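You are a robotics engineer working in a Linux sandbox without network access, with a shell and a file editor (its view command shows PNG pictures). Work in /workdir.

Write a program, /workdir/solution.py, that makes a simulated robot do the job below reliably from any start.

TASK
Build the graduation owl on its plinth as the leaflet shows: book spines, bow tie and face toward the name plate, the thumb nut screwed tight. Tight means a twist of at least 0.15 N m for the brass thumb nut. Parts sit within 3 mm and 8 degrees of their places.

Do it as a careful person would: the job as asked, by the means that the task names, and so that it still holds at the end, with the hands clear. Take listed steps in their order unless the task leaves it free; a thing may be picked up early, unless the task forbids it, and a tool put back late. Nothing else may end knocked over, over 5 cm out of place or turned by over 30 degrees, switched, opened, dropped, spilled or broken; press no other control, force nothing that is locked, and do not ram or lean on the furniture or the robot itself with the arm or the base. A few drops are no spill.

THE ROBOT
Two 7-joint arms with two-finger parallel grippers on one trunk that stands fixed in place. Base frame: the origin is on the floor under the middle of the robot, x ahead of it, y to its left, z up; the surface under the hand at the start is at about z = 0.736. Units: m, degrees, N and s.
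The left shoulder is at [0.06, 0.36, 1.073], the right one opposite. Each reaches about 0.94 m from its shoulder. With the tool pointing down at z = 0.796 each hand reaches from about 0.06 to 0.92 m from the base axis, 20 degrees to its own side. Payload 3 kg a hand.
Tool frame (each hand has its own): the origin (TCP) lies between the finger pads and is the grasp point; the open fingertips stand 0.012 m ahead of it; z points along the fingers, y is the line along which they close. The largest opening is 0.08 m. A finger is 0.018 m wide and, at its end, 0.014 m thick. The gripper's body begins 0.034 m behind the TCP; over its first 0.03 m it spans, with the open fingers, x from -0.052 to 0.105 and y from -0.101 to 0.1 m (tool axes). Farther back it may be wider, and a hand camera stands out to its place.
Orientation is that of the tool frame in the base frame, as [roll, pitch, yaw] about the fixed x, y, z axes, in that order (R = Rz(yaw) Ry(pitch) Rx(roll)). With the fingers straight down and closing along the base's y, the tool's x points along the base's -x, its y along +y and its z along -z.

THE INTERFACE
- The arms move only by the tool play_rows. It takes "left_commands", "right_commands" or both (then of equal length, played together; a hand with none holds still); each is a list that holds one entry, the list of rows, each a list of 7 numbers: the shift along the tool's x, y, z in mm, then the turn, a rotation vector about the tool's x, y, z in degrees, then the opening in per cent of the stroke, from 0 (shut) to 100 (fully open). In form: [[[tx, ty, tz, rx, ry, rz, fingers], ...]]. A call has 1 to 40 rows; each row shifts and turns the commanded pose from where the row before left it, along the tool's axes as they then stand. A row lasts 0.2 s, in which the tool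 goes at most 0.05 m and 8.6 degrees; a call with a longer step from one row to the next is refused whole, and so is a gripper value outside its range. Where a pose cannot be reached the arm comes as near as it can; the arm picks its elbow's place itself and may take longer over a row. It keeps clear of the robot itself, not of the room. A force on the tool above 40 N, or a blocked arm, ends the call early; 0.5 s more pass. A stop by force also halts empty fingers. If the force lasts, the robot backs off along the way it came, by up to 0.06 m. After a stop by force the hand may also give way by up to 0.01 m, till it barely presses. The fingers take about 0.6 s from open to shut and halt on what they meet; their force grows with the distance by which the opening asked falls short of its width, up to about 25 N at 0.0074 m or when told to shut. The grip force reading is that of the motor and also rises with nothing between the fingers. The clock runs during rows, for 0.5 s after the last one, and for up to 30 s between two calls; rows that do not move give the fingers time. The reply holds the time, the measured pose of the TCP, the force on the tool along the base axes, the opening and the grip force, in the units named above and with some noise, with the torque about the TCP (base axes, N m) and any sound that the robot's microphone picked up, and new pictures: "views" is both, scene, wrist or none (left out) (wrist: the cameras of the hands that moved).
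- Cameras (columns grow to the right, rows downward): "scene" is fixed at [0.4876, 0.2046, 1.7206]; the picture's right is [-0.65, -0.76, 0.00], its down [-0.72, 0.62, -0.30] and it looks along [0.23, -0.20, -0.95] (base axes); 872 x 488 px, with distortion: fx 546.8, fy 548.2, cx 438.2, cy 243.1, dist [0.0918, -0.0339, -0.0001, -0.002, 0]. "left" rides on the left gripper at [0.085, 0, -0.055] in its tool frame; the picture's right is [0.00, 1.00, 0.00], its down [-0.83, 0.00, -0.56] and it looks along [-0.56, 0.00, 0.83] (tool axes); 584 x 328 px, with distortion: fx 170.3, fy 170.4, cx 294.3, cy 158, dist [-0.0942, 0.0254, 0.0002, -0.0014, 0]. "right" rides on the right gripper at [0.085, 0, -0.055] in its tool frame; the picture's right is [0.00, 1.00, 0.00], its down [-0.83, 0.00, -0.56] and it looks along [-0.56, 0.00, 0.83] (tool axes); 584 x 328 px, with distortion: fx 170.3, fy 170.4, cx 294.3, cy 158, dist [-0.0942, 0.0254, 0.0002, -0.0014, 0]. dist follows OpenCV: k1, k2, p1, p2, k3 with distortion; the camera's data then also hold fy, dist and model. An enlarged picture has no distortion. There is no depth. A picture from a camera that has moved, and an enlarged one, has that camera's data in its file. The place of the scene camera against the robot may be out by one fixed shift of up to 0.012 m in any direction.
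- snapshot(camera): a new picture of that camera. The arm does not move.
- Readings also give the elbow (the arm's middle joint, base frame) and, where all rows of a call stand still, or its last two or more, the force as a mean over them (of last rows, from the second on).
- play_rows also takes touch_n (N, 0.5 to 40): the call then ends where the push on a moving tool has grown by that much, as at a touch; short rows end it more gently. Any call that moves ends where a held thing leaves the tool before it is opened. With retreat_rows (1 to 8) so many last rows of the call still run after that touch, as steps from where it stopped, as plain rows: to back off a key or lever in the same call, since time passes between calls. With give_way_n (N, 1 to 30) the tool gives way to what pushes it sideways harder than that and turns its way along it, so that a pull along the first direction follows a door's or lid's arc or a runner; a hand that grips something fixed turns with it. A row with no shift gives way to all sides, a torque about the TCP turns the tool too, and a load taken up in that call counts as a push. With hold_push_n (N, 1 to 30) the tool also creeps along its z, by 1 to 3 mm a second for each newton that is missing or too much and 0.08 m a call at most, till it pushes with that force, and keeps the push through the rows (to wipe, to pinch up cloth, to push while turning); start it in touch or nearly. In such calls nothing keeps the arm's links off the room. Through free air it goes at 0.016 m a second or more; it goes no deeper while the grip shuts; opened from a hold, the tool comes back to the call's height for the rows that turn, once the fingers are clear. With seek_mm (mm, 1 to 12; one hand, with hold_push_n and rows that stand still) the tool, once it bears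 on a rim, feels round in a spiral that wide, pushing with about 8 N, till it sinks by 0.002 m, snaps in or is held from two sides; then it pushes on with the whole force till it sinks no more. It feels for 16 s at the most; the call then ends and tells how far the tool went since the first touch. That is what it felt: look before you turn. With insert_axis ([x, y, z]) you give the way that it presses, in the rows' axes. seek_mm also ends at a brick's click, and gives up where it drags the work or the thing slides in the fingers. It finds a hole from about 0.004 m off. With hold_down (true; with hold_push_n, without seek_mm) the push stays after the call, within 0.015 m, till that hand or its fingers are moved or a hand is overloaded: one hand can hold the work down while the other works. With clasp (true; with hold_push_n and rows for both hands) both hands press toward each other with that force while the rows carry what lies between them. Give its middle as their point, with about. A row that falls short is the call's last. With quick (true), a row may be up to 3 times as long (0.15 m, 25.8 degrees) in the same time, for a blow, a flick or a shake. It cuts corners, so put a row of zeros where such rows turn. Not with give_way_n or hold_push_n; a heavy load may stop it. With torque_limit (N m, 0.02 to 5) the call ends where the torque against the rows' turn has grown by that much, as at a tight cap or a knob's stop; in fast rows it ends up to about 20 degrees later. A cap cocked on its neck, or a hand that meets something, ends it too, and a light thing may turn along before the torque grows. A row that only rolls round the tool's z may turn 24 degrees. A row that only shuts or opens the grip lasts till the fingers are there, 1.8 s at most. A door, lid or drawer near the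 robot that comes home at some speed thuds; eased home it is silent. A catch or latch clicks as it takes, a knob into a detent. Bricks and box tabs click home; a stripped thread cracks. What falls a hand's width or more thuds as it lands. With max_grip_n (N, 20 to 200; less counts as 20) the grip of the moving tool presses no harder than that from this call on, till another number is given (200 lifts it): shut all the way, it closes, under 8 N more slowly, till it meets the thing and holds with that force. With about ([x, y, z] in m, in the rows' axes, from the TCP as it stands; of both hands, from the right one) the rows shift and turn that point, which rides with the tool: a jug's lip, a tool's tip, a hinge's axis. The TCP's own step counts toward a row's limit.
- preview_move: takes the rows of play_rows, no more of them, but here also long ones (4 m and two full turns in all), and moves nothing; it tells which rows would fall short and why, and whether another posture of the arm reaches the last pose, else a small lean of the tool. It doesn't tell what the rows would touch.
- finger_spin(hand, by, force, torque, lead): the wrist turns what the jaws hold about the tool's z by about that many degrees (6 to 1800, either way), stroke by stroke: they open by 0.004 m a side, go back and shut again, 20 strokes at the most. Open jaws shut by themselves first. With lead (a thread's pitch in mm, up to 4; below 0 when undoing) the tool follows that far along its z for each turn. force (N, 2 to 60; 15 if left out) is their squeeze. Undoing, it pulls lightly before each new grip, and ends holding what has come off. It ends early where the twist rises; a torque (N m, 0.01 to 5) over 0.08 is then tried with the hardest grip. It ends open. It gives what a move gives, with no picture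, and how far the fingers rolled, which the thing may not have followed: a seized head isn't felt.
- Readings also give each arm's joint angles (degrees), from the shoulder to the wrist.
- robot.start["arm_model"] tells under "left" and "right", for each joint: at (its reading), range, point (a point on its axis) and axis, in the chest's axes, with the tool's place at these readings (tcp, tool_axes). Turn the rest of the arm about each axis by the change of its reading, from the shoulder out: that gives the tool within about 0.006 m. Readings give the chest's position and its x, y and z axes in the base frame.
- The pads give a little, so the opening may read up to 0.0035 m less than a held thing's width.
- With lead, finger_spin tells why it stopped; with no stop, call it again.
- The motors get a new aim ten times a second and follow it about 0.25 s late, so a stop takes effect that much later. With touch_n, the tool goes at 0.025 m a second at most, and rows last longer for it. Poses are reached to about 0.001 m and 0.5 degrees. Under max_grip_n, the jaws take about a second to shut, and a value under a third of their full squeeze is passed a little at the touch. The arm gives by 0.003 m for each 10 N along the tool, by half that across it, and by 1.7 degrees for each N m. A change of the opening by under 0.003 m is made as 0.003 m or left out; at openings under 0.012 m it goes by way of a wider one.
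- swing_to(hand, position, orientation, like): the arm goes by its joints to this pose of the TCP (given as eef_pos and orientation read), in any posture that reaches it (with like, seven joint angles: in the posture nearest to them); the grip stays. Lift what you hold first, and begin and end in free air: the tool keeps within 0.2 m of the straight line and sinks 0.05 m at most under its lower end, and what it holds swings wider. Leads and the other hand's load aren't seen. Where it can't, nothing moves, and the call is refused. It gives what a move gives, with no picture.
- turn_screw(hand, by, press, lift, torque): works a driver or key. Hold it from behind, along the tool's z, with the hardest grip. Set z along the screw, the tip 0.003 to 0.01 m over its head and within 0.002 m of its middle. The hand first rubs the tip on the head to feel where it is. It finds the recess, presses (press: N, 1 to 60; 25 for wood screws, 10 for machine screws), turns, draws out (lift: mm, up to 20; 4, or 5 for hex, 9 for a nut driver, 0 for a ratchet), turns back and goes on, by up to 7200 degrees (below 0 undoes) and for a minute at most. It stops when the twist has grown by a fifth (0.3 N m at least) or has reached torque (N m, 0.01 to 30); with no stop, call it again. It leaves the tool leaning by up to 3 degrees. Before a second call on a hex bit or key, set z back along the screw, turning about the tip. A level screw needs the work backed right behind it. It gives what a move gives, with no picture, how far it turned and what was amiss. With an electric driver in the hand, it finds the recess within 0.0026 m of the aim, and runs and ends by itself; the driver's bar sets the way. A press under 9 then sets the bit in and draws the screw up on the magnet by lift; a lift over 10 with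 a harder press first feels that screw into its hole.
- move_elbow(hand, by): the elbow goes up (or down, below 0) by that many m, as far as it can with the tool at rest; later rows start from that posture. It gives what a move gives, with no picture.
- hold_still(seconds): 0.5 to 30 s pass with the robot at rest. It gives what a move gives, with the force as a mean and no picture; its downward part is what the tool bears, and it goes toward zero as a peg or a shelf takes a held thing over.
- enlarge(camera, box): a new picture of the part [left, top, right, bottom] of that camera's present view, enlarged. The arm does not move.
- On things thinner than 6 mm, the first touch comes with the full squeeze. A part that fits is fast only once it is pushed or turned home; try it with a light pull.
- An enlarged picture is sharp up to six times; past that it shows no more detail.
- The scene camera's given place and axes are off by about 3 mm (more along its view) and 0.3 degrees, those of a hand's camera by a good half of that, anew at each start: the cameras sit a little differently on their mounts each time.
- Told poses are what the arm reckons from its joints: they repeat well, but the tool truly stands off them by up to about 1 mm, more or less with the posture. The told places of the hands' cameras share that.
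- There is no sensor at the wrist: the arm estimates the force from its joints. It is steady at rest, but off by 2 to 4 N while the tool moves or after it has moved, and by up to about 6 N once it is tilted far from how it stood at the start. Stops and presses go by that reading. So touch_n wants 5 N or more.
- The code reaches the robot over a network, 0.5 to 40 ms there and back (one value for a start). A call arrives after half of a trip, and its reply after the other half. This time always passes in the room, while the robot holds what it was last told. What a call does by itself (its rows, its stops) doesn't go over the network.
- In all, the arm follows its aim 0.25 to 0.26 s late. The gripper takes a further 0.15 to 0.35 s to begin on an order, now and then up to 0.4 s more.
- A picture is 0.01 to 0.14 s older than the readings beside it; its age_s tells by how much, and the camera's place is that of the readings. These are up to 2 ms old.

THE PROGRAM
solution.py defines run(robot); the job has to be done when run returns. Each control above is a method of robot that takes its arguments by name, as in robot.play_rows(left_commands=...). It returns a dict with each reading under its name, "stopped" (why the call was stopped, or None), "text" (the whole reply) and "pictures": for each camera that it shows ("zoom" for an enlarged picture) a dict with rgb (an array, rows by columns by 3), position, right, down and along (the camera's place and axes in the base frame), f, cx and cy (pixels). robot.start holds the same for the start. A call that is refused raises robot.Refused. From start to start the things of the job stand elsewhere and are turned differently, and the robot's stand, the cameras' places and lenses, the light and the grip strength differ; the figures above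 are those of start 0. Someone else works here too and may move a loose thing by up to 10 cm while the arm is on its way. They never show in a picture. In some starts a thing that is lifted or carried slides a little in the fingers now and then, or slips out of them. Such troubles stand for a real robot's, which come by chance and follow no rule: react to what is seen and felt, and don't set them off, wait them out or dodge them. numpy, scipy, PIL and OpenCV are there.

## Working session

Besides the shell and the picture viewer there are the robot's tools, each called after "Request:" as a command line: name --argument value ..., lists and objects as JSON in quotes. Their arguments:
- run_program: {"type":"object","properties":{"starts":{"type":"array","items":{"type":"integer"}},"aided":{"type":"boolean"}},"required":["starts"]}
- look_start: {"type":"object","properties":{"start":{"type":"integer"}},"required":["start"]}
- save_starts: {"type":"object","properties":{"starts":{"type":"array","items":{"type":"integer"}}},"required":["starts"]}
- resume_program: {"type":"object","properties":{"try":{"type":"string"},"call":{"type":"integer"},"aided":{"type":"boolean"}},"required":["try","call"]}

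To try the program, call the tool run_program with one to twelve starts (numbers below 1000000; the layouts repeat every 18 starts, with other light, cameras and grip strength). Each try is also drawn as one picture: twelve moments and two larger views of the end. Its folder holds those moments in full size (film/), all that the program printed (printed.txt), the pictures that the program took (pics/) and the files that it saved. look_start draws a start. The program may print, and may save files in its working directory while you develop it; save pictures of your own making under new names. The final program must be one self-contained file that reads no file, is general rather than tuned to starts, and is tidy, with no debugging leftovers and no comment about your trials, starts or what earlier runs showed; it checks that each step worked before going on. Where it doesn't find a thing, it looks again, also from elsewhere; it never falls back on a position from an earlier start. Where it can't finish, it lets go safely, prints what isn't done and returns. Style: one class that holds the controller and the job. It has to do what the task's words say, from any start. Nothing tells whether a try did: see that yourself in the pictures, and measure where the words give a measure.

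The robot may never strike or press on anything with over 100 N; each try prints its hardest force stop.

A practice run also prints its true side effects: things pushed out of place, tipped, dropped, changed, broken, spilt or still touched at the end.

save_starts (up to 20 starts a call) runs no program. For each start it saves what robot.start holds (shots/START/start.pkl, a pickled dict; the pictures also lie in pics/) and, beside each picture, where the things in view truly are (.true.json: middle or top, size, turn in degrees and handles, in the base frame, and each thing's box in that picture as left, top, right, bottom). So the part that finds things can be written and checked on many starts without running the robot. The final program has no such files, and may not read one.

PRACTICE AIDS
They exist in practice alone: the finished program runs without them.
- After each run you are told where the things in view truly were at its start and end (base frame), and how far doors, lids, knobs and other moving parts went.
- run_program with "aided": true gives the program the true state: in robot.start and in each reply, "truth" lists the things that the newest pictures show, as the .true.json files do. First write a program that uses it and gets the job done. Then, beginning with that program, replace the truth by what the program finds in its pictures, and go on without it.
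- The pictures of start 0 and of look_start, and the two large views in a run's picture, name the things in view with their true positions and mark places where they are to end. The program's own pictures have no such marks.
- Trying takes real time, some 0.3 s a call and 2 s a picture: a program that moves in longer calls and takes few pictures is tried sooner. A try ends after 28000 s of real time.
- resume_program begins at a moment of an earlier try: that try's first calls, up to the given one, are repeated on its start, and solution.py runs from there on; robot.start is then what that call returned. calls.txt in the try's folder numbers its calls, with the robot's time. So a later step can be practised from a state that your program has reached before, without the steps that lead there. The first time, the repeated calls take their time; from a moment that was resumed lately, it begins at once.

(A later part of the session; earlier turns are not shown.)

```bash
cd /workdir && cat build.sh && wc -l src/*.py && cat src/a_geom.py
```

```text
cd /workdir && cat src/[a-z]_*.py > owl.py
  304 src/a_geom.py
   73 src/b_view.py
  168 src/c_see.py
  152 src/d_find.py
  140 src/e_plan.py
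  837 total
"""Builds the graduation owl on its plinth.

Every thing is a union of painted convex solids. The hand cameras find the things by
their colours and measure them by their edges; a planner picks grips, with regrips where
they are needed; each part is measured in the hand, set down and checked in its place.
Poses are 4 x 4 matrices in metres; shapes are written in millimetres, angles in degrees.
"""
import itertools
from functools import lru_cache
from types import SimpleNamespace as Record

import cv2
import numpy as np
from numpy.linalg import inv, norm
from scipy import ndimage
from scipy.spatial import ConvexHull
from scipy.spatial.transform import Rotation

MM = 1e-3
X, Y, Z = np.eye(3)
HANDS = ("left", "right")
POST, SLOT = 197, 17  # height of the post; a wing's slot from the body's middle
TAB, BRIDGE = -15.5, 43.6  # a wing's tab from its plate; height of the underside of its bridge

# Hue and its spread, least and most saturation, least and most brightness (the table's is 1).
COLOURS = {
    "red": (1, 9, 0.28, 1, 0.1, 9), "green": (136, 18, 0.16, 0.8, 0.1, 9),
    "blue": (213, 8, 0.28, 0.9, 0.1, 9), "pages": (40, 14, 0.12, 0.33, 0.15, 9),
    "indigo": (233, 10, 0.21, 0.6, 0.08, 9), "belly": (229, 14, 0.1, 0.24, 0.4, 9),
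    "orange": (31, 7, 0.5, 0.9, 0.2, 9), "eye": (27, 16, 0.1, 0.5, 0.05, 9),
    "tan": (26, 6, 0.24, 0.55, 0.2, 9), "white": (40, 999, 0, 0.13, 0.6, 9),
    "black": (0, 999, 0, 0.22, 0.14, 0.58), "brass": (40, 8, 0.5, 1, 0.08, 9),
    "yellow": (43, 10, 0.48, 1, 0.2, 9), "brown": (20, 8, 0.17, 0.58, 0.12, 0.95),
    "plate": (41, 7, 0.35, 0.9, 0.12, 9), "wood": (31, 6, 0.28, 0.66, 0.3, 9),
    "paper": (30, 35, 0.025, 0.16, 0.85, 9), "pad": (0, 999, 0, 0.3, 0, 0.45),
    "steel": (0, 999, 0, 0.15, 0.45, 9), "table": (0, 999, 0, 0.1, 0.5, 9),
    "hole": (0, 1, 9, 9, 9, 9), "any": (0, 1, 9, 9, 9, 9),
}
PAINT = {name: number for number, name in enumerate(COLOURS)}
PALETTE = np.array(list(COLOURS.values()), np.float32)


# ---------------------------------------------------------------- poses

def shift(x=0.0, y=0.0, z=0.0):
    pose = np.eye(4)
    pose[:3, 3] = x, y, z
    return pose


def at(x=0.0, y=0.0, z=0.0):
    """A shift in millimetres."""
    return shift(x * MM, y * MM, z * MM)


def turn(axis, degrees=1.0):
    pose = np.eye(4)
    pose[:3, :3] = cv2.Rodrigues(np.radians(degrees) * np.asarray(axis, float))[0]
    return pose


def rotvec(pose):
    return Rotation.from_matrix(pose[..., :3, :3]).as_rotvec(degrees=True)


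def gap(a, b):
    """Distance and angle between two poses."""
    cosine = ((a[..., :3, :3] * b[..., :3, :3]).sum((-1, -2)) - 1) / 2
    return (norm(a[..., :3, 3] - b[..., :3, 3], axis=-1),
            np.degrees(np.arccos(np.clip(cosine, -1, 1))))


def near(a, b, distance, degrees):
    way, angle = gap(a, b)
    return (way < distance) & (angle < degrees)


def blend(a, b, share):
    pose = a @ turn(rotvec(inv(a) @ b), share)
    pose[:3, 3] += share * (b[:3, 3] - a[:3, 3])
    return pose


def placed(pose, points):
    return points @ np.swapaxes(pose[..., :3, :3], -1, -2) + pose[..., None, :3, 3]


def unit(vectors):
    return vectors / (norm(vectors, axis=-1, keepdims=True) + 1e-12)


def dot(a, b):
    return (a * b).sum(-1)


def level(pose):
    """The nearest upright pose."""
    return shift(*pose[:3, 3]) @ turn(Z, np.degrees(np.arctan2(pose[1, 0], pose[0, 0])))


# ---------------------------------------------------------------- shapes

def box(x, y, z):
    """Corners of a box; each side is a half width or a (low, high) pair."""
    return np.array(list(itertools.product(*[s if np.ndim(s) else (-s, s) for s in (x, y, z)])), float)


def lathe(profile, sides=24):
    """Points of a solid of revolution about z, from (radius, height) pairs."""
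    angles = np.arange(sides) * 2 * np.pi / sides
    return np.array([(r * np.cos(a), r * np.sin(a), z) for r, z in profile for a in angles])


def solid(paint, points, pitch=1.5):
    """A convex solid: its planes, points all over its skin and, every pitch (0: none), a point on
    its edges with the edge's direction and the normals of the faces that meet there."""
    points = np.asarray(points, float) * MM
    hull = ConvexHull(points)
    faces, rim = hull.equations, []
    for face, (corners, neighbours) in enumerate(zip(hull.simplices, hull.neighbors)):
        for k, other in enumerate(neighbours):
            if pitch and other > face and faces[face, :3] @ faces[other, :3] < 0.9999:
                a, b = points[np.delete(corners, k)]
                count = int(round(norm(b - a) / (pitch * MM)))
                rim += [(a + (b - a) * (i + 0.5) / count, unit(b - a), faces[face, :3], faces[other, :3])
                        for i in range(count)]
    skin, spacing = [], np.clip(np.ptp(points, axis=0).max() / 25, 2.5 * MM, 7 * MM)
    for corners in points[hull.simplices]:
        count = int(norm(corners - np.roll(corners, 1, 0), axis=1).max() / spacing) + 1
        i, j = np.tril_indices(count + 1)
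        skin.append(np.c_[count - i, i - j, j] @ corners / count)
    planes = faces[np.unique(faces.round(5) + 0.0, axis=0, return_index=True)[1]]
    return Record(paint=PAINT[paint], corners=points[hull.vertices], planes=planes,
                  rim=np.reshape(rim, (-1, 4, 3)), skin=np.vstack(skin), volume=hull.volume)


def shape(*solids):
    corners = np.vstack([s.corners for s in solids])
    middle = (corners.min(0) + corners.max(0)) / 2
    return Record(solids=solids, corners=corners[ConvexHull(corners).vertices], middle=middle,
                  radius=norm(corners - middle, axis=1).max(),
                  planes=np.vstack([s.planes for s in solids]).astype(np.float32),
                  ends=np.cumsum([0] + [len(s.planes) for s in solids]),
                  rim=np.vstack([s.rim for s in solids]), skin=np.vstack([s.skin for s in solids]))


def bore(height):
    """The square hole for the post, drawn as a plug."""
    return solid("hole", box(5.33, 5.33, (-0.05, height + 0.05)), 0.7)


def book_shape(paint, x, y):
    return shape(solid(paint, box(x, y, (14, 16))), solid(paint, box(x, y, (0, 2)), 4),
                 solid(paint, box(x, (-y, 2.7 - y), (2, 14))),
                 solid("pages", box(x - 1.5, (2.7 - y, y - 1.5), (2, 14)), 0), bore(16))


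def body_shape():
    profile = [(20.5, 0), (24.9, 7), (26.8, 16), (27.5, 26), (26.3, 40), (23.1, 52)]
    radii, heights = np.transpose(profile)
    x, z = (lathe([(1, 0), (0.7, 0), (0.35, 0)], 16)[:, :2] * (18.8, 21.6) + (0, 26)).T
    belly = np.c_[x, -np.sqrt((np.interp(z, heights, radii) + 0.7) ** 2 - x ** 2), z]
    return shape(solid("indigo", lathe(profile, 32), 2), solid("belly", belly, 4), bore(52),
                 *[solid("orange", box(4.5, (-27, -18), (0, 5)) + 8.5 * side * X, 0) for side in (1, -1)],
                 *[solid("hole", box(1.8, 5.3, (50, 52.05)) + SLOT * side * X, 0.7) for side in (1, -1)])


def head_shape():
    profile = [(19, 0), (25.2, 6), (27.4, 14), (27.5, 24), (26, 33), (20.1, 40)]
    eye = lathe([(11.5, -21), (11.5, -28.3)], 16)[:, [0, 2, 1]] + 22 * Z
    return shape(solid("indigo", lathe(profile, 32), 2), bore(40),
                 *[solid("eye", placed(turn(Z, 24 * side), eye), 3) for side in (1, -1)],
                 solid("orange", [(-4, -26, 15), (4, -26, 15), (0, -26, 8), (0, -34, 12)], 0))


def wing_shape():
    half = np.array([(2.1, 0.2), (11.9, 10.4), (17.9, 29.4), (13.5, 44.6), (10.5, 46.5)])
    outline = np.vstack([half, half * (-1, 1)])
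    bevel = (outline - (0, 23)) * (0.953, 0.964) + (0, 23)
    plate = [(side * x, y, z) for side in (1, -1) for x, edge in ((2.6, outline), (3.4, bevel)) for y, z in edge]
    tab = np.vstack([box(1.5, 5, (32.6, BRIDGE)), box(0.9, 4.4, (29.5, 29.5))]) + TAB * X
    return shape(solid("tan", plate, 1), solid("tan", box((TAB - 1.5, -3.4), 5, (BRIDGE, 46.3)), 0.7),
                 solid("tan", tab, 0.7))


def collar_shape():
    loop = np.vstack([box((2.9, 2.9), (-27.5, -23.7), (3.9, 8.1)), box((14, 14), (-27.5, -23.7), (0, 12))])
    return shape(solid("red", box(2.9, (-28.4, -13.3), (3.4, 8.6))), bore(12),
                 solid("white", lathe([(13.6, 0), (13.6, 12)], 32)),
                 *[solid("red", loop * (side, 1, 1)) for side in (1, -1)])


def board_shape():
    return shape(solid("black", box(27.9, 27.9, (12, 16))), solid("black", lathe([(18.5, 0), (18.5, 12)]), 3),
                 bore(16))


def tassel_shape():
    return shape(solid("brass", lathe([(10.4, 0), (10.4, 6)]), 1),
                 solid("any", lathe([(3.5, -0.05), (3.5, 6.05)], 16), 1),
                 solid("yellow", lathe([(2, 10), (2, 43)], 12)[:, [2, 1, 0]] + 3 * Z),
                 solid("yellow", lathe([(3, -5), (5.1, 3), (1.5, 5.5)], 12) + 46.5 * X, 3),
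                 solid("yellow", lathe([(5.1, -26), (5.5, -9), (3, -5)], 12) + 46.5 * X, 3))


def plinth_shape():
    return shape(solid("brown", box(54.7, 42.1, (0, 14)), 3), solid("plate", box(30, (-43, -42), (1.5, 12)), 0),
                 solid("any", box(5, 5, (14, 176)), 3),
                 solid("any", np.vstack([box(5, 5, (176, 176)), box(2.8, 2.8, (180, 180))]), 1),
                 solid("brass", lathe([(2.95, 180), (2.95, 195.6), (2, POST)], 16), 0.7))


def stand_shape():
    towers = [np.array((SLOT * side, -30, 0)) for side in (1, -1)]
    return shape(solid("wood", box(37.3, 64.6, (0, 8.5)), 3), solid("wood", box(22.5, (-41.8, -18.2), (8.5, 40)), 3),
                 solid("wood", lathe([(8.9, 8.5), (8.9, 46)], 16) + (-20, 35, 0), 3),
                 *[solid("wood", box(5.95, 9.4, (40, 58)) + tower, 1) for tower in towers],
                 *[solid("any", box(2.9, 6.3, (57, 58.05)) + tower, 1) for tower in towers])


def leaflet_shape():
    return shape(solid("paper", np.vstack([box(210, (0, 2), (0, 0)), box(210, (112, 114), (265, 265))]), 6))


@lru_cache(None)
def hand_shape(opening):
    """The gripper with its camera in the tool's axes, for an opening in millimetres."""
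    y = opening / 2
    pad = box(9.5, (y, y + 14.5), (-6.5, 12))
    finger = np.vstack([box(10.5, (y + 8, y + 16), (-6, -6)), box(10.5, (y + 12, y + 26), (-34, -22))])
    pieces = [piece * (1, side, 1) for piece in (pad, finger) for side in (1, -1)] + [
        np.vstack([box(18, 102, (-34, -34)), box(29, 106, (-111, -100))]), box((-52, -28), 17, (-82, -46)),
        [(x, s, -z) for x, z in ((75, 63), (96, 51.5), (111, 70), (91, 83)) for s in (-14, 14)],
        np.vstack([box((25, 25), 6, (-104, -91)), box((80, 80), 6, (-82, -71))]),
        lathe([(46, -111), (46, -250)], 12), box(22, (-95, -40), (-150, -112))]
    return shape(*[solid("any", piece, 0) for piece in pieces])


def pad_shape(opening):
    """The faces of the two fingertips that the hand's camera sees, by which it is calibrated."""
    y = opening / 2
    form = shape(*[solid(paint, box((0, 9.8), (y + a, y + b), (-6.4, 9.1)) * (1, side, 1), 0.5)
                   for side in (1, -1) for paint, a, b in (("pad", 0, 9.3), ("steel", 9.3, 14.2))])
    x, across, z = form.rim[:, 0].T / MM
    form.rim = form.rim[(x > 9.7) & (abs(across) > y + 2) & (z > -5)]
    return form


def resting_poses(form):
    """The ways in which a shape can lie on a table at height zero, the upright one first."""
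    matter = [s for s in form.solids if s.paint < PAINT["hole"]]
    centre = np.average([s.corners.mean(0) for s in matter], 0, [s.volume for s in matter])
    faces = ConvexHull(form.corners).equations
    height = -(faces @ np.r_[centre, 1])
    feet = centre + faces[:, :3] * height[:, None]
    stable = (feet @ faces[:, :3].T + faces[:, 3]).max(1) < 1e-6
    downs = [-Z]
    for down in faces[stable][np.argsort(height[stable]), :3]:
        if max(np.dot(downs, down)) < 0.9:
            downs.append(down)
    poses = [turn(unit(np.cross(down, -Z) + 1e-6 * Y), np.degrees(np.arccos(-down[2]))) for down in downs]
    return [shift(z=-placed(pose, form.corners)[:, 2].min()) @ pose for pose in poses]


def cast(things, origin, rays):
    """Casts rays at (shape, pose) pairs: how far each gets, in its own length, and the paint
    (-1: nothing) and the normal that it meets."""
    reach = np.full(len(rays), np.inf)
    paint, normal = np.full(len(rays), -1), np.zeros((len(rays), 3))
    for form, pose in things:
        start, ways = (origin - pose[:3, 3]) @ pose[:3, :3], rays @ pose[:3, :3]
        along = unit(ways) @ (form.middle - start)
        close = np.flatnonzero(norm(form.middle - start) ** 2 - along ** 2 < form.radius ** 2)
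        if not len(close):
            continue
        slope = form.planes[:, :3] @ ways[close].T.astype(np.float32) + np.float32(1e-12)
        meet = -(form.planes @ np.r_[start, 1]).astype(np.float32)[:, None] / slope
        enter, leave = np.where(slope < 0, meet, 0), np.where(slope < 0, np.inf, meet)
        for piece, a, b in zip(form.solids, form.ends, form.ends[1:]):
            first = enter[a:b].max(0)
            hit = np.flatnonzero((first > 0) & (first < leave[a:b].min(0)) & (first < reach[close]))
            reach[close[hit]], paint[close[hit]] = first[hit], piece.paint
            normal[close[hit]] = piece.planes[enter[a:b, hit].argmax(0), :3] @ pose[:3, :3].T
    return reach, paint, normal


SHAPES = {
    "leaflet": leaflet_shape(), "plinth": plinth_shape(), "stand": stand_shape(),
    "red book": book_shape("red", 42, 27.9), "green book": book_shape("green", 38, 26.9),
    "blue book": book_shape("blue", 34, 25.9), "body": body_shape(), "head": head_shape(),
    "mortarboard": board_shape(), "tassel": tassel_shape(),
    "nut": shape(solid("brass", lathe([(12.45, 0), (12.45, 10.9), (8.95, 14.9)]), 1)),
    "collar": collar_shape(), "wing": wing_shape(),
}
SHAPES["second wing"] = SHAPES["wing"]
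FIXTURES = ("leaflet", "plinth", "stand")
RESTS = {name: [np.eye(4)] if name in FIXTURES else resting_poses(form) for name, form in SHAPES.items()}
LOOK_ALIKE = {"plinth": 180, "red book": 180, "green book": 180, "blue book": 180, "body": 180, "head": 90}
SYMMETRY = {"mortarboard": 90, "nut": 15}
PEG = at(-20, 35, 46)  # the tassel's place on the stand

CELL = 2.5 * MM
GRID = np.dstack(np.mgrid[0.35:1.15:CELL, -0.65:0.8:CELL])
FOUND, SURE = 0.75, 1.05  # grades of a fit
```

```bash
cd /workdir && cat src/b_view.py src/c_see.py
```

```text
# ---------------------------------------------------------------- pictures

def lens(picture, rays):
    """Pixels of a camera's whole, distorted picture for rays in the camera's axes."""
    x, y = rays[..., 0] / rays[..., 2], rays[..., 1] / rays[..., 2]
    k1, k2, p1, p2, k3 = picture.get("dist", np.zeros(5))
    r2 = x * x + y * y
    radial = 1 + r2 * (k1 + r2 * (k2 + r2 * k3))
    x, y = (x * radial + 2 * p1 * x * y + p2 * (r2 + 2 * x * x),
            y * radial + 2 * p2 * x * y + p1 * (r2 + 2 * y * y))
    return np.stack([picture["f"] * x + picture["cx"], picture.get("fy", picture["f"]) * y + picture["cy"]], -1)


def sample(image, pixels):
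    """Values of an image at an array of pixel positions; zero outside of it."""
    grid = pixels.reshape(-1, pixels.shape[-2], 2).astype(np.float32)
    return cv2.remap(image, grid, None, cv2.INTER_LINEAR).reshape(pixels.shape[:-1] + image.shape[2:])


def panorama(whole, tiles=()):
    """A camera's whole picture without distortion, sharpened by enlarged tiles of it."""
    f = 360 if tiles else 170
    size, centre = (int(3.9 * f), int(1.75 * f)), np.array([1.95, 0.98]) * f
    v, u = np.mgrid[:size[1], :size[0]].astype(np.float32)
    rays = np.stack([u - centre[0], v - centre[1], np.full_like(u, f)], -1).astype(np.float32)
    plain = sample(whole["rgb"], lens(whole, rays)).astype(np.float32)
    total, weight = plain * 1e-3, np.full(u.shape, 1e-3, np.float32)
    for tile in tiles:
        scale = f / tile["f"]
        warp = np.c_[np.eye(2) * scale, centre - scale * np.array([tile["cx"], tile["cy"]])]
        rgb = cv2.warpAffine(tile["rgb"], warp, size, borderMode=cv2.BORDER_REPLICATE)
        share = cv2.warpAffine(np.outer(*map(np.bartlett, tile["rgb"].shape[:2])).astype(np.float32), warp, size)
        fair = (share[::4, ::4] > 0) & (rgb[::4, ::4].max(-1) < 245)
        if fair.any():
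            gain = np.median((plain[::4, ::4][fair] + 1) / (rgb[::4, ::4][fair] + np.float32(1)), axis=0)
            total += rgb * (share[..., None] * gain)
            weight += share
    return dict(whole, rgb=total / weight[..., None], f=f, cx=centre[0], cy=centre[1])


def make_view(picture, offset=0.0, screens=(), tint=None):
    """A picture without distortion, scaled so that the grey of the table is 1. offset corrects the
    camera's place, screens are (shape, pose) pairs in front of it, tint is its usual colour cast."""
    rgb = np.asarray(picture["rgb"], np.float32)
    some = cv2.blur(rgb, (3, 3))[::4, ::4].reshape(-1, 3) + 1
    chroma = np.log(some[:, ::2] / some[:, 1:2])
    usable = (some.min(1) > 45) & (some.max(1) < 250)
    windows = (0.25, 0.15, 0.1, 0.06, 0.06) if tint is None else (0.08, 0.06)
    tint, grey = np.array([-0.03, 0.03]) if tint is None else tint, 190
    for window in windows:
        plain = usable & (norm(chroma - tint, axis=1) < window)
        if plain.mean() > 0.03:
            tint, grey = np.median(chroma[plain], axis=0), np.median(some[plain, 1])
    white = np.float32(grey * np.exp([tint[0], 0, tint[1]]))
    return Record(rgb=rgb / white, tint=tint, position=np.add(picture["position"], offset), f=picture["f"],
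                  axes=np.array([picture[k] for k in ("right", "down", "along")]),
                  centre=np.array([picture["cx"], picture["cy"]]), size=np.array(rgb.shape[1::-1]),
                  screens=list(screens), maps={})


def project(view, points):
    local = (points - view.position) @ view.axes.T
    return local[..., :2] / np.maximum(local[..., 2:], 1e-3) * view.f + view.centre


def rays_at(view, pixels):
    return np.c_[(pixels - view.centre) / view.f, np.ones(len(pixels))] @ view.axes


def within(view, pixels, margin=1):
    return ((pixels > margin) & (pixels < view.size - 1 - margin)).all(-1)


def likeness(rgb, paint):
    """How well colours agree with a paint, from 0 to 1."""
    hue, saturation, value = np.moveaxis(cv2.cvtColor(rgb, cv2.COLOR_RGB2HSV), -1, 0)
    middle, spread, pale, rich, dark, bright = np.moveaxis(PALETTE[paint], -1, 0)
    slack = np.minimum.reduce([1.2 - abs((hue - middle + 180) % 360 - 180) / spread,
                               (saturation - pale) / (0.01 + 0.25 * pale) + (pale == 0),
                               (rich - saturation) / (0.03 + 0.12 * rich) + (rich == 1),
                               (value - dark) / (0.03 + 0.2 * dark), (bright - value) / (0.2 * bright)])
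    return np.clip(0.5 + slack, 0, 1)


def paint_map(view, paint):
    if paint not in view.maps:
        view.maps[paint] = likeness(view.rgb, paint)
    return view.maps[paint]


def unscreened(view):
    """1 where a view shows the room, 0 where it shows nothing or the robot's own hand."""
    if "open" not in view.maps:
        mask = (view.rgb.max(-1) > 0).astype(np.uint8)
        for form, pose in view.screens:
            for piece in form.solids:
                outline = np.clip(project(view, placed(pose, piece.corners)), -1e4, 1e4)
                cv2.fillConvexPoly(mask, cv2.convexHull(outline.astype(np.int32)), 0)
        view.maps["open"] = cv2.erode(mask, np.ones((5, 5))).astype(np.float32)
    return view.maps["open"]


# ---------------------------------------------------------------- finding and measuring

def colour_score(form, pose, view, moves=np.zeros((1, 3)), others=(), cells=26):
    """Compares a shape's paints with a view, at each of some small moves. Gives the area that
    agrees less the area that does not, for each move, and the area in sight."""
    middle = placed(pose, form.middle[None])
    depth = (middle[0] - view.position) @ view.axes[2]
    if depth < 0.03:
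        return np.zeros(len(moves)), 0.0
    outline = np.clip(project(view, placed(pose, form.corners)), -0.2 * view.size, 1.2 * view.size)
    cell = max(np.sqrt(np.prod(np.ptp(outline, axis=0))) / cells, 0.7)
    low, high = outline.min(0) - 2.5 * cell, outline.max(0) + 3 * cell
    pixels = np.stack(np.meshgrid(*[np.arange(a, b, cell) for a, b in zip(low, high)]), -1)
    rays = rays_at(view, pixels.reshape(-1, 2))
    reach, paint, _ = cast([(form, pose)], view.position, rays)
    clear = cast(others, view.position, rays)[0] >= reach
    paint, clear = paint.reshape(pixels.shape[:2]), clear.reshape(pixels.shape[:2])
    around = ndimage.binary_dilation(paint >= 0, iterations=3) & ~ndimage.binary_dilation(paint >= 0)
    slides = (project(view, middle + moves) - project(view, middle))[:, None]
    main, score, area = form.solids[0].paint, np.zeros(len(moves)), 0.0
    for colour in np.unique(paint):
        chosen = clear & (around if colour < 0 else paint == colour)
        if colour == PAINT["any"] or not chosen.any():
            continue
        spots = pixels[chosen] + slides
        seen = sample(unscreened(view), spots)
        if colour < 0:
            score -= (seen * sample(paint_map(view, main), spots)).sum(1) * (paint >= 0).sum() / around.sum()
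            continue
        area += seen.sum(1).mean()
        if colour == PAINT["hole"]:
            score += 2 * (seen * (1 - 2 * sample(paint_map(view, main), spots))).sum(1)
        else:
            score += (seen * (2 * sample(paint_map(view, colour), spots) - 1)).sum(1)
    size = (cell / view.f) ** 2 * depth ** 3 / norm(middle[0] - view.position)
    return score * size, area * size


def agreement(form, pose, views, others=(), cells=26):
    """colour_score summed over views."""
    pairs = [colour_score(form, pose, view, others=others, cells=cells) for view in views]
    return sum(score[0] for score, _ in pairs), sum(area for _, area in pairs) + 1e-9


def sweep(form, poses, views, span, others=()):
    """Slides each pose over the table to where the colours agree best; best first."""
    steps = np.linspace(-span, span, 11)
    moves = np.array([(x, y, 0) for x in steps for y in steps])
    found, areas = [], []
    for pose in poses:
        pairs = [colour_score(form, pose, view, moves, others, 18) for view in views]
        score = sum(s for s, _ in pairs)
        areas.append(sum(a for _, a in pairs))
        found.append((score.max(), shift(*moves[score.argmax()]) @ pose))
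    return sorted(((s / (np.mean(areas) + 1e-9), p) for s, p in found), key=lambda pair: -pair[0])


def visible_edges(form, pose, view, others, most=350):
    """Points on those edges of a shape that a view should show, their normals in the picture
    and the paints on their two sides."""
    points = placed(pose, form.rim[:, 0])
    along, first, second = (form.rim[:, k] @ pose[:3, :3].T for k in (1, 2, 3))
    rays = unit(points - view.position)
    a, b = dot(first, rays), dot(second, rays)
    shown = (a * b < 0) | ((dot(first, second) < 0.8) & (np.maximum(a, b) < -0.05))
    keep = np.flatnonzero(shown & within(view, project(view, points), 4))
    keep = keep[::len(keep) // most + 1]
    points, along = points[keep], along[keep]
    pixels = project(view, points)
    across = unit(project(view, points + along * MM) - pixels)[:, ::-1] * (1, -1)
    depth = (points - view.position) @ view.axes[2]
    aside = across * (view.f * MM / depth)[:, None]
    rays = rays_at(view, np.vstack([pixels - 0.25 * aside, pixels + 0.25 * aside, pixels]))
    reach, paint, normal = (np.split(v, 3) for v in cast([(form, pose)], view.position, rays))
    rays = rays_at(view, np.vstack([pixels - 1.2 * aside, pixels + 1.2 * aside]))
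    front = np.minimum(*np.split(cast([*others, *view.screens], view.position, rays)[0], 2))
    step = abs(np.minimum(reach[0], 9) - np.minimum(reach[1], 9)) > 2.5 * MM
    keep = ((reach[2] > depth - 0.4 * MM) & (front > depth - 4 * MM)
            & ((paint[0] != paint[1]) | (dot(normal[0], normal[1]) < 0.9) | step))
    return points[keep], across[keep], paint[0][keep], paint[1][keep]


def edge_marks(form, pose, view, others, reach):
    """Looks across each visible edge for steps in the picture. Gives, a row for each point:
    how the point moves with the pose, where the steps lie (both in pixels), how well each
    step suits the edge, the pixels to a metre and the error to expect in pixels."""
    points, across, before, after = visible_edges(form, pose, view, others)
    if len(points) < 6:
        return None
    local = (points - view.position) @ view.axes.T
    scale, pixels = view.f / local[:, 2], project(view, points)
    half = int(min(reach * np.median(scale), 60)) + 7
    line = pixels[:, None] + np.arange(-half, half + 1)[:, None] * across[:, None]
    sideways = across[:, None, ::-1] * (1, -1)
    rgb = sum(sample(view.rgb, line + k * sideways) for k in (-1.5, 0, 1.5)) / 3
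    smooth = ndimage.gaussian_filter1d(rgb, 1.0, axis=1)
    slope = ndimage.gaussian_filter1d(rgb, 1.0, axis=1, order=1)
    steep, contrast = norm(slope, axis=-1), norm(slope / (smooth + 0.15), axis=-1)
    known = [((p >= 0) & (p < PAINT["hole"]))[:, None] for p in (before, after)]
    first, second = likeness(rgb, before[:, None]), likeness(rgb, after[:, None])
    suits = ((0.25 + 0.75 * np.where(known[0], first, 1 - second)[:, :-6])
             * (0.25 + 0.75 * np.where(known[1], second, 1 - first)[:, 6:]))
    left, mid, right = steep[:, 2:-4], steep[:, 3:-3], steep[:, 4:-2]
    crisp = contrast[:, 3:-3] ** 2 / (contrast[:, 3:-3] ** 2 + 0.05 ** 2)
    worth = suits * crisp * (mid > left) * (mid >= right) * within(view, line[:, 3:-3], 3)
    where = np.arange(3 - half, half - 2) + np.clip((right - left) / (4 * mid - 2 * left - 2 * right + 1e-9), -1, 1)
    best = np.argsort(-worth, axis=1)[:, :4]
    push = scale[:, None] * np.c_[across, -dot(across, local[:, :2]) / local[:, 2]] @ view.axes
    lever = np.cross(points - placed(pose, form.middle[None]), push)
    noise = np.sqrt(0.8 ** 2 + (0.002 * view.f) ** 2 + (0.2 * MM * scale) ** 2)
    return np.c_[push, lever], np.take_along_axis(where, best, 1), np.take_along_axis(worth, best, 1), scale, noise


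def fit(form, pose, views, slack, others=(), reach=4 * MM):
    """Moves a shape till its edges lie on those of the views. slack is how far it is expected to
    be off: along (mm) and about (degrees) the base's axes. Gives the pose and the share of
    the edges that were found."""
    start, share = pose, 0.0
    stiffness = np.diag(1 / np.r_[np.multiply(slack[:3], MM), np.radians(slack[3:])] ** 2)
    for reach in (reach, max(reach / 2.5, 1.2 * MM), 0.8 * MM):
        marks = [m for m in (edge_marks(form, pose, view, others, reach) for view in views) if m]
        if not marks:
            return pose, 0.0
        rates, where, worth, scale, noise = (np.concatenate(column) for column in zip(*marks))
        middle = placed(pose, form.middle[None])[0]
        off = np.r_[middle - placed(start, form.middle[None])[0], np.radians(rotvec(pose @ inv(start)))]
        step = np.zeros(6)
        for width in np.geomspace(0.6 * reach, 0.1 * MM, 10):
            blur = np.hypot(noise, width * scale)
            odds = worth * np.exp(-0.5 * ((where - (rates @ step)[:, None]) / blur[:, None]) ** 2)
            total = odds.sum(1) + 1e-9
            weight = total / (total + 0.3) / (blur * noise) * min(1, 40 * len(marks) / len(scale))
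            step = np.linalg.solve(rates.T * weight @ rates + stiffness,
                                   rates.T @ (weight * dot(odds, where) / total) - stiffness @ off)
        pose = shift(*(middle + step[:3])) @ turn(np.degrees(step[3:])) @ shift(*-middle) @ pose
        share = odds.max(1).mean()
    return pose, share
```

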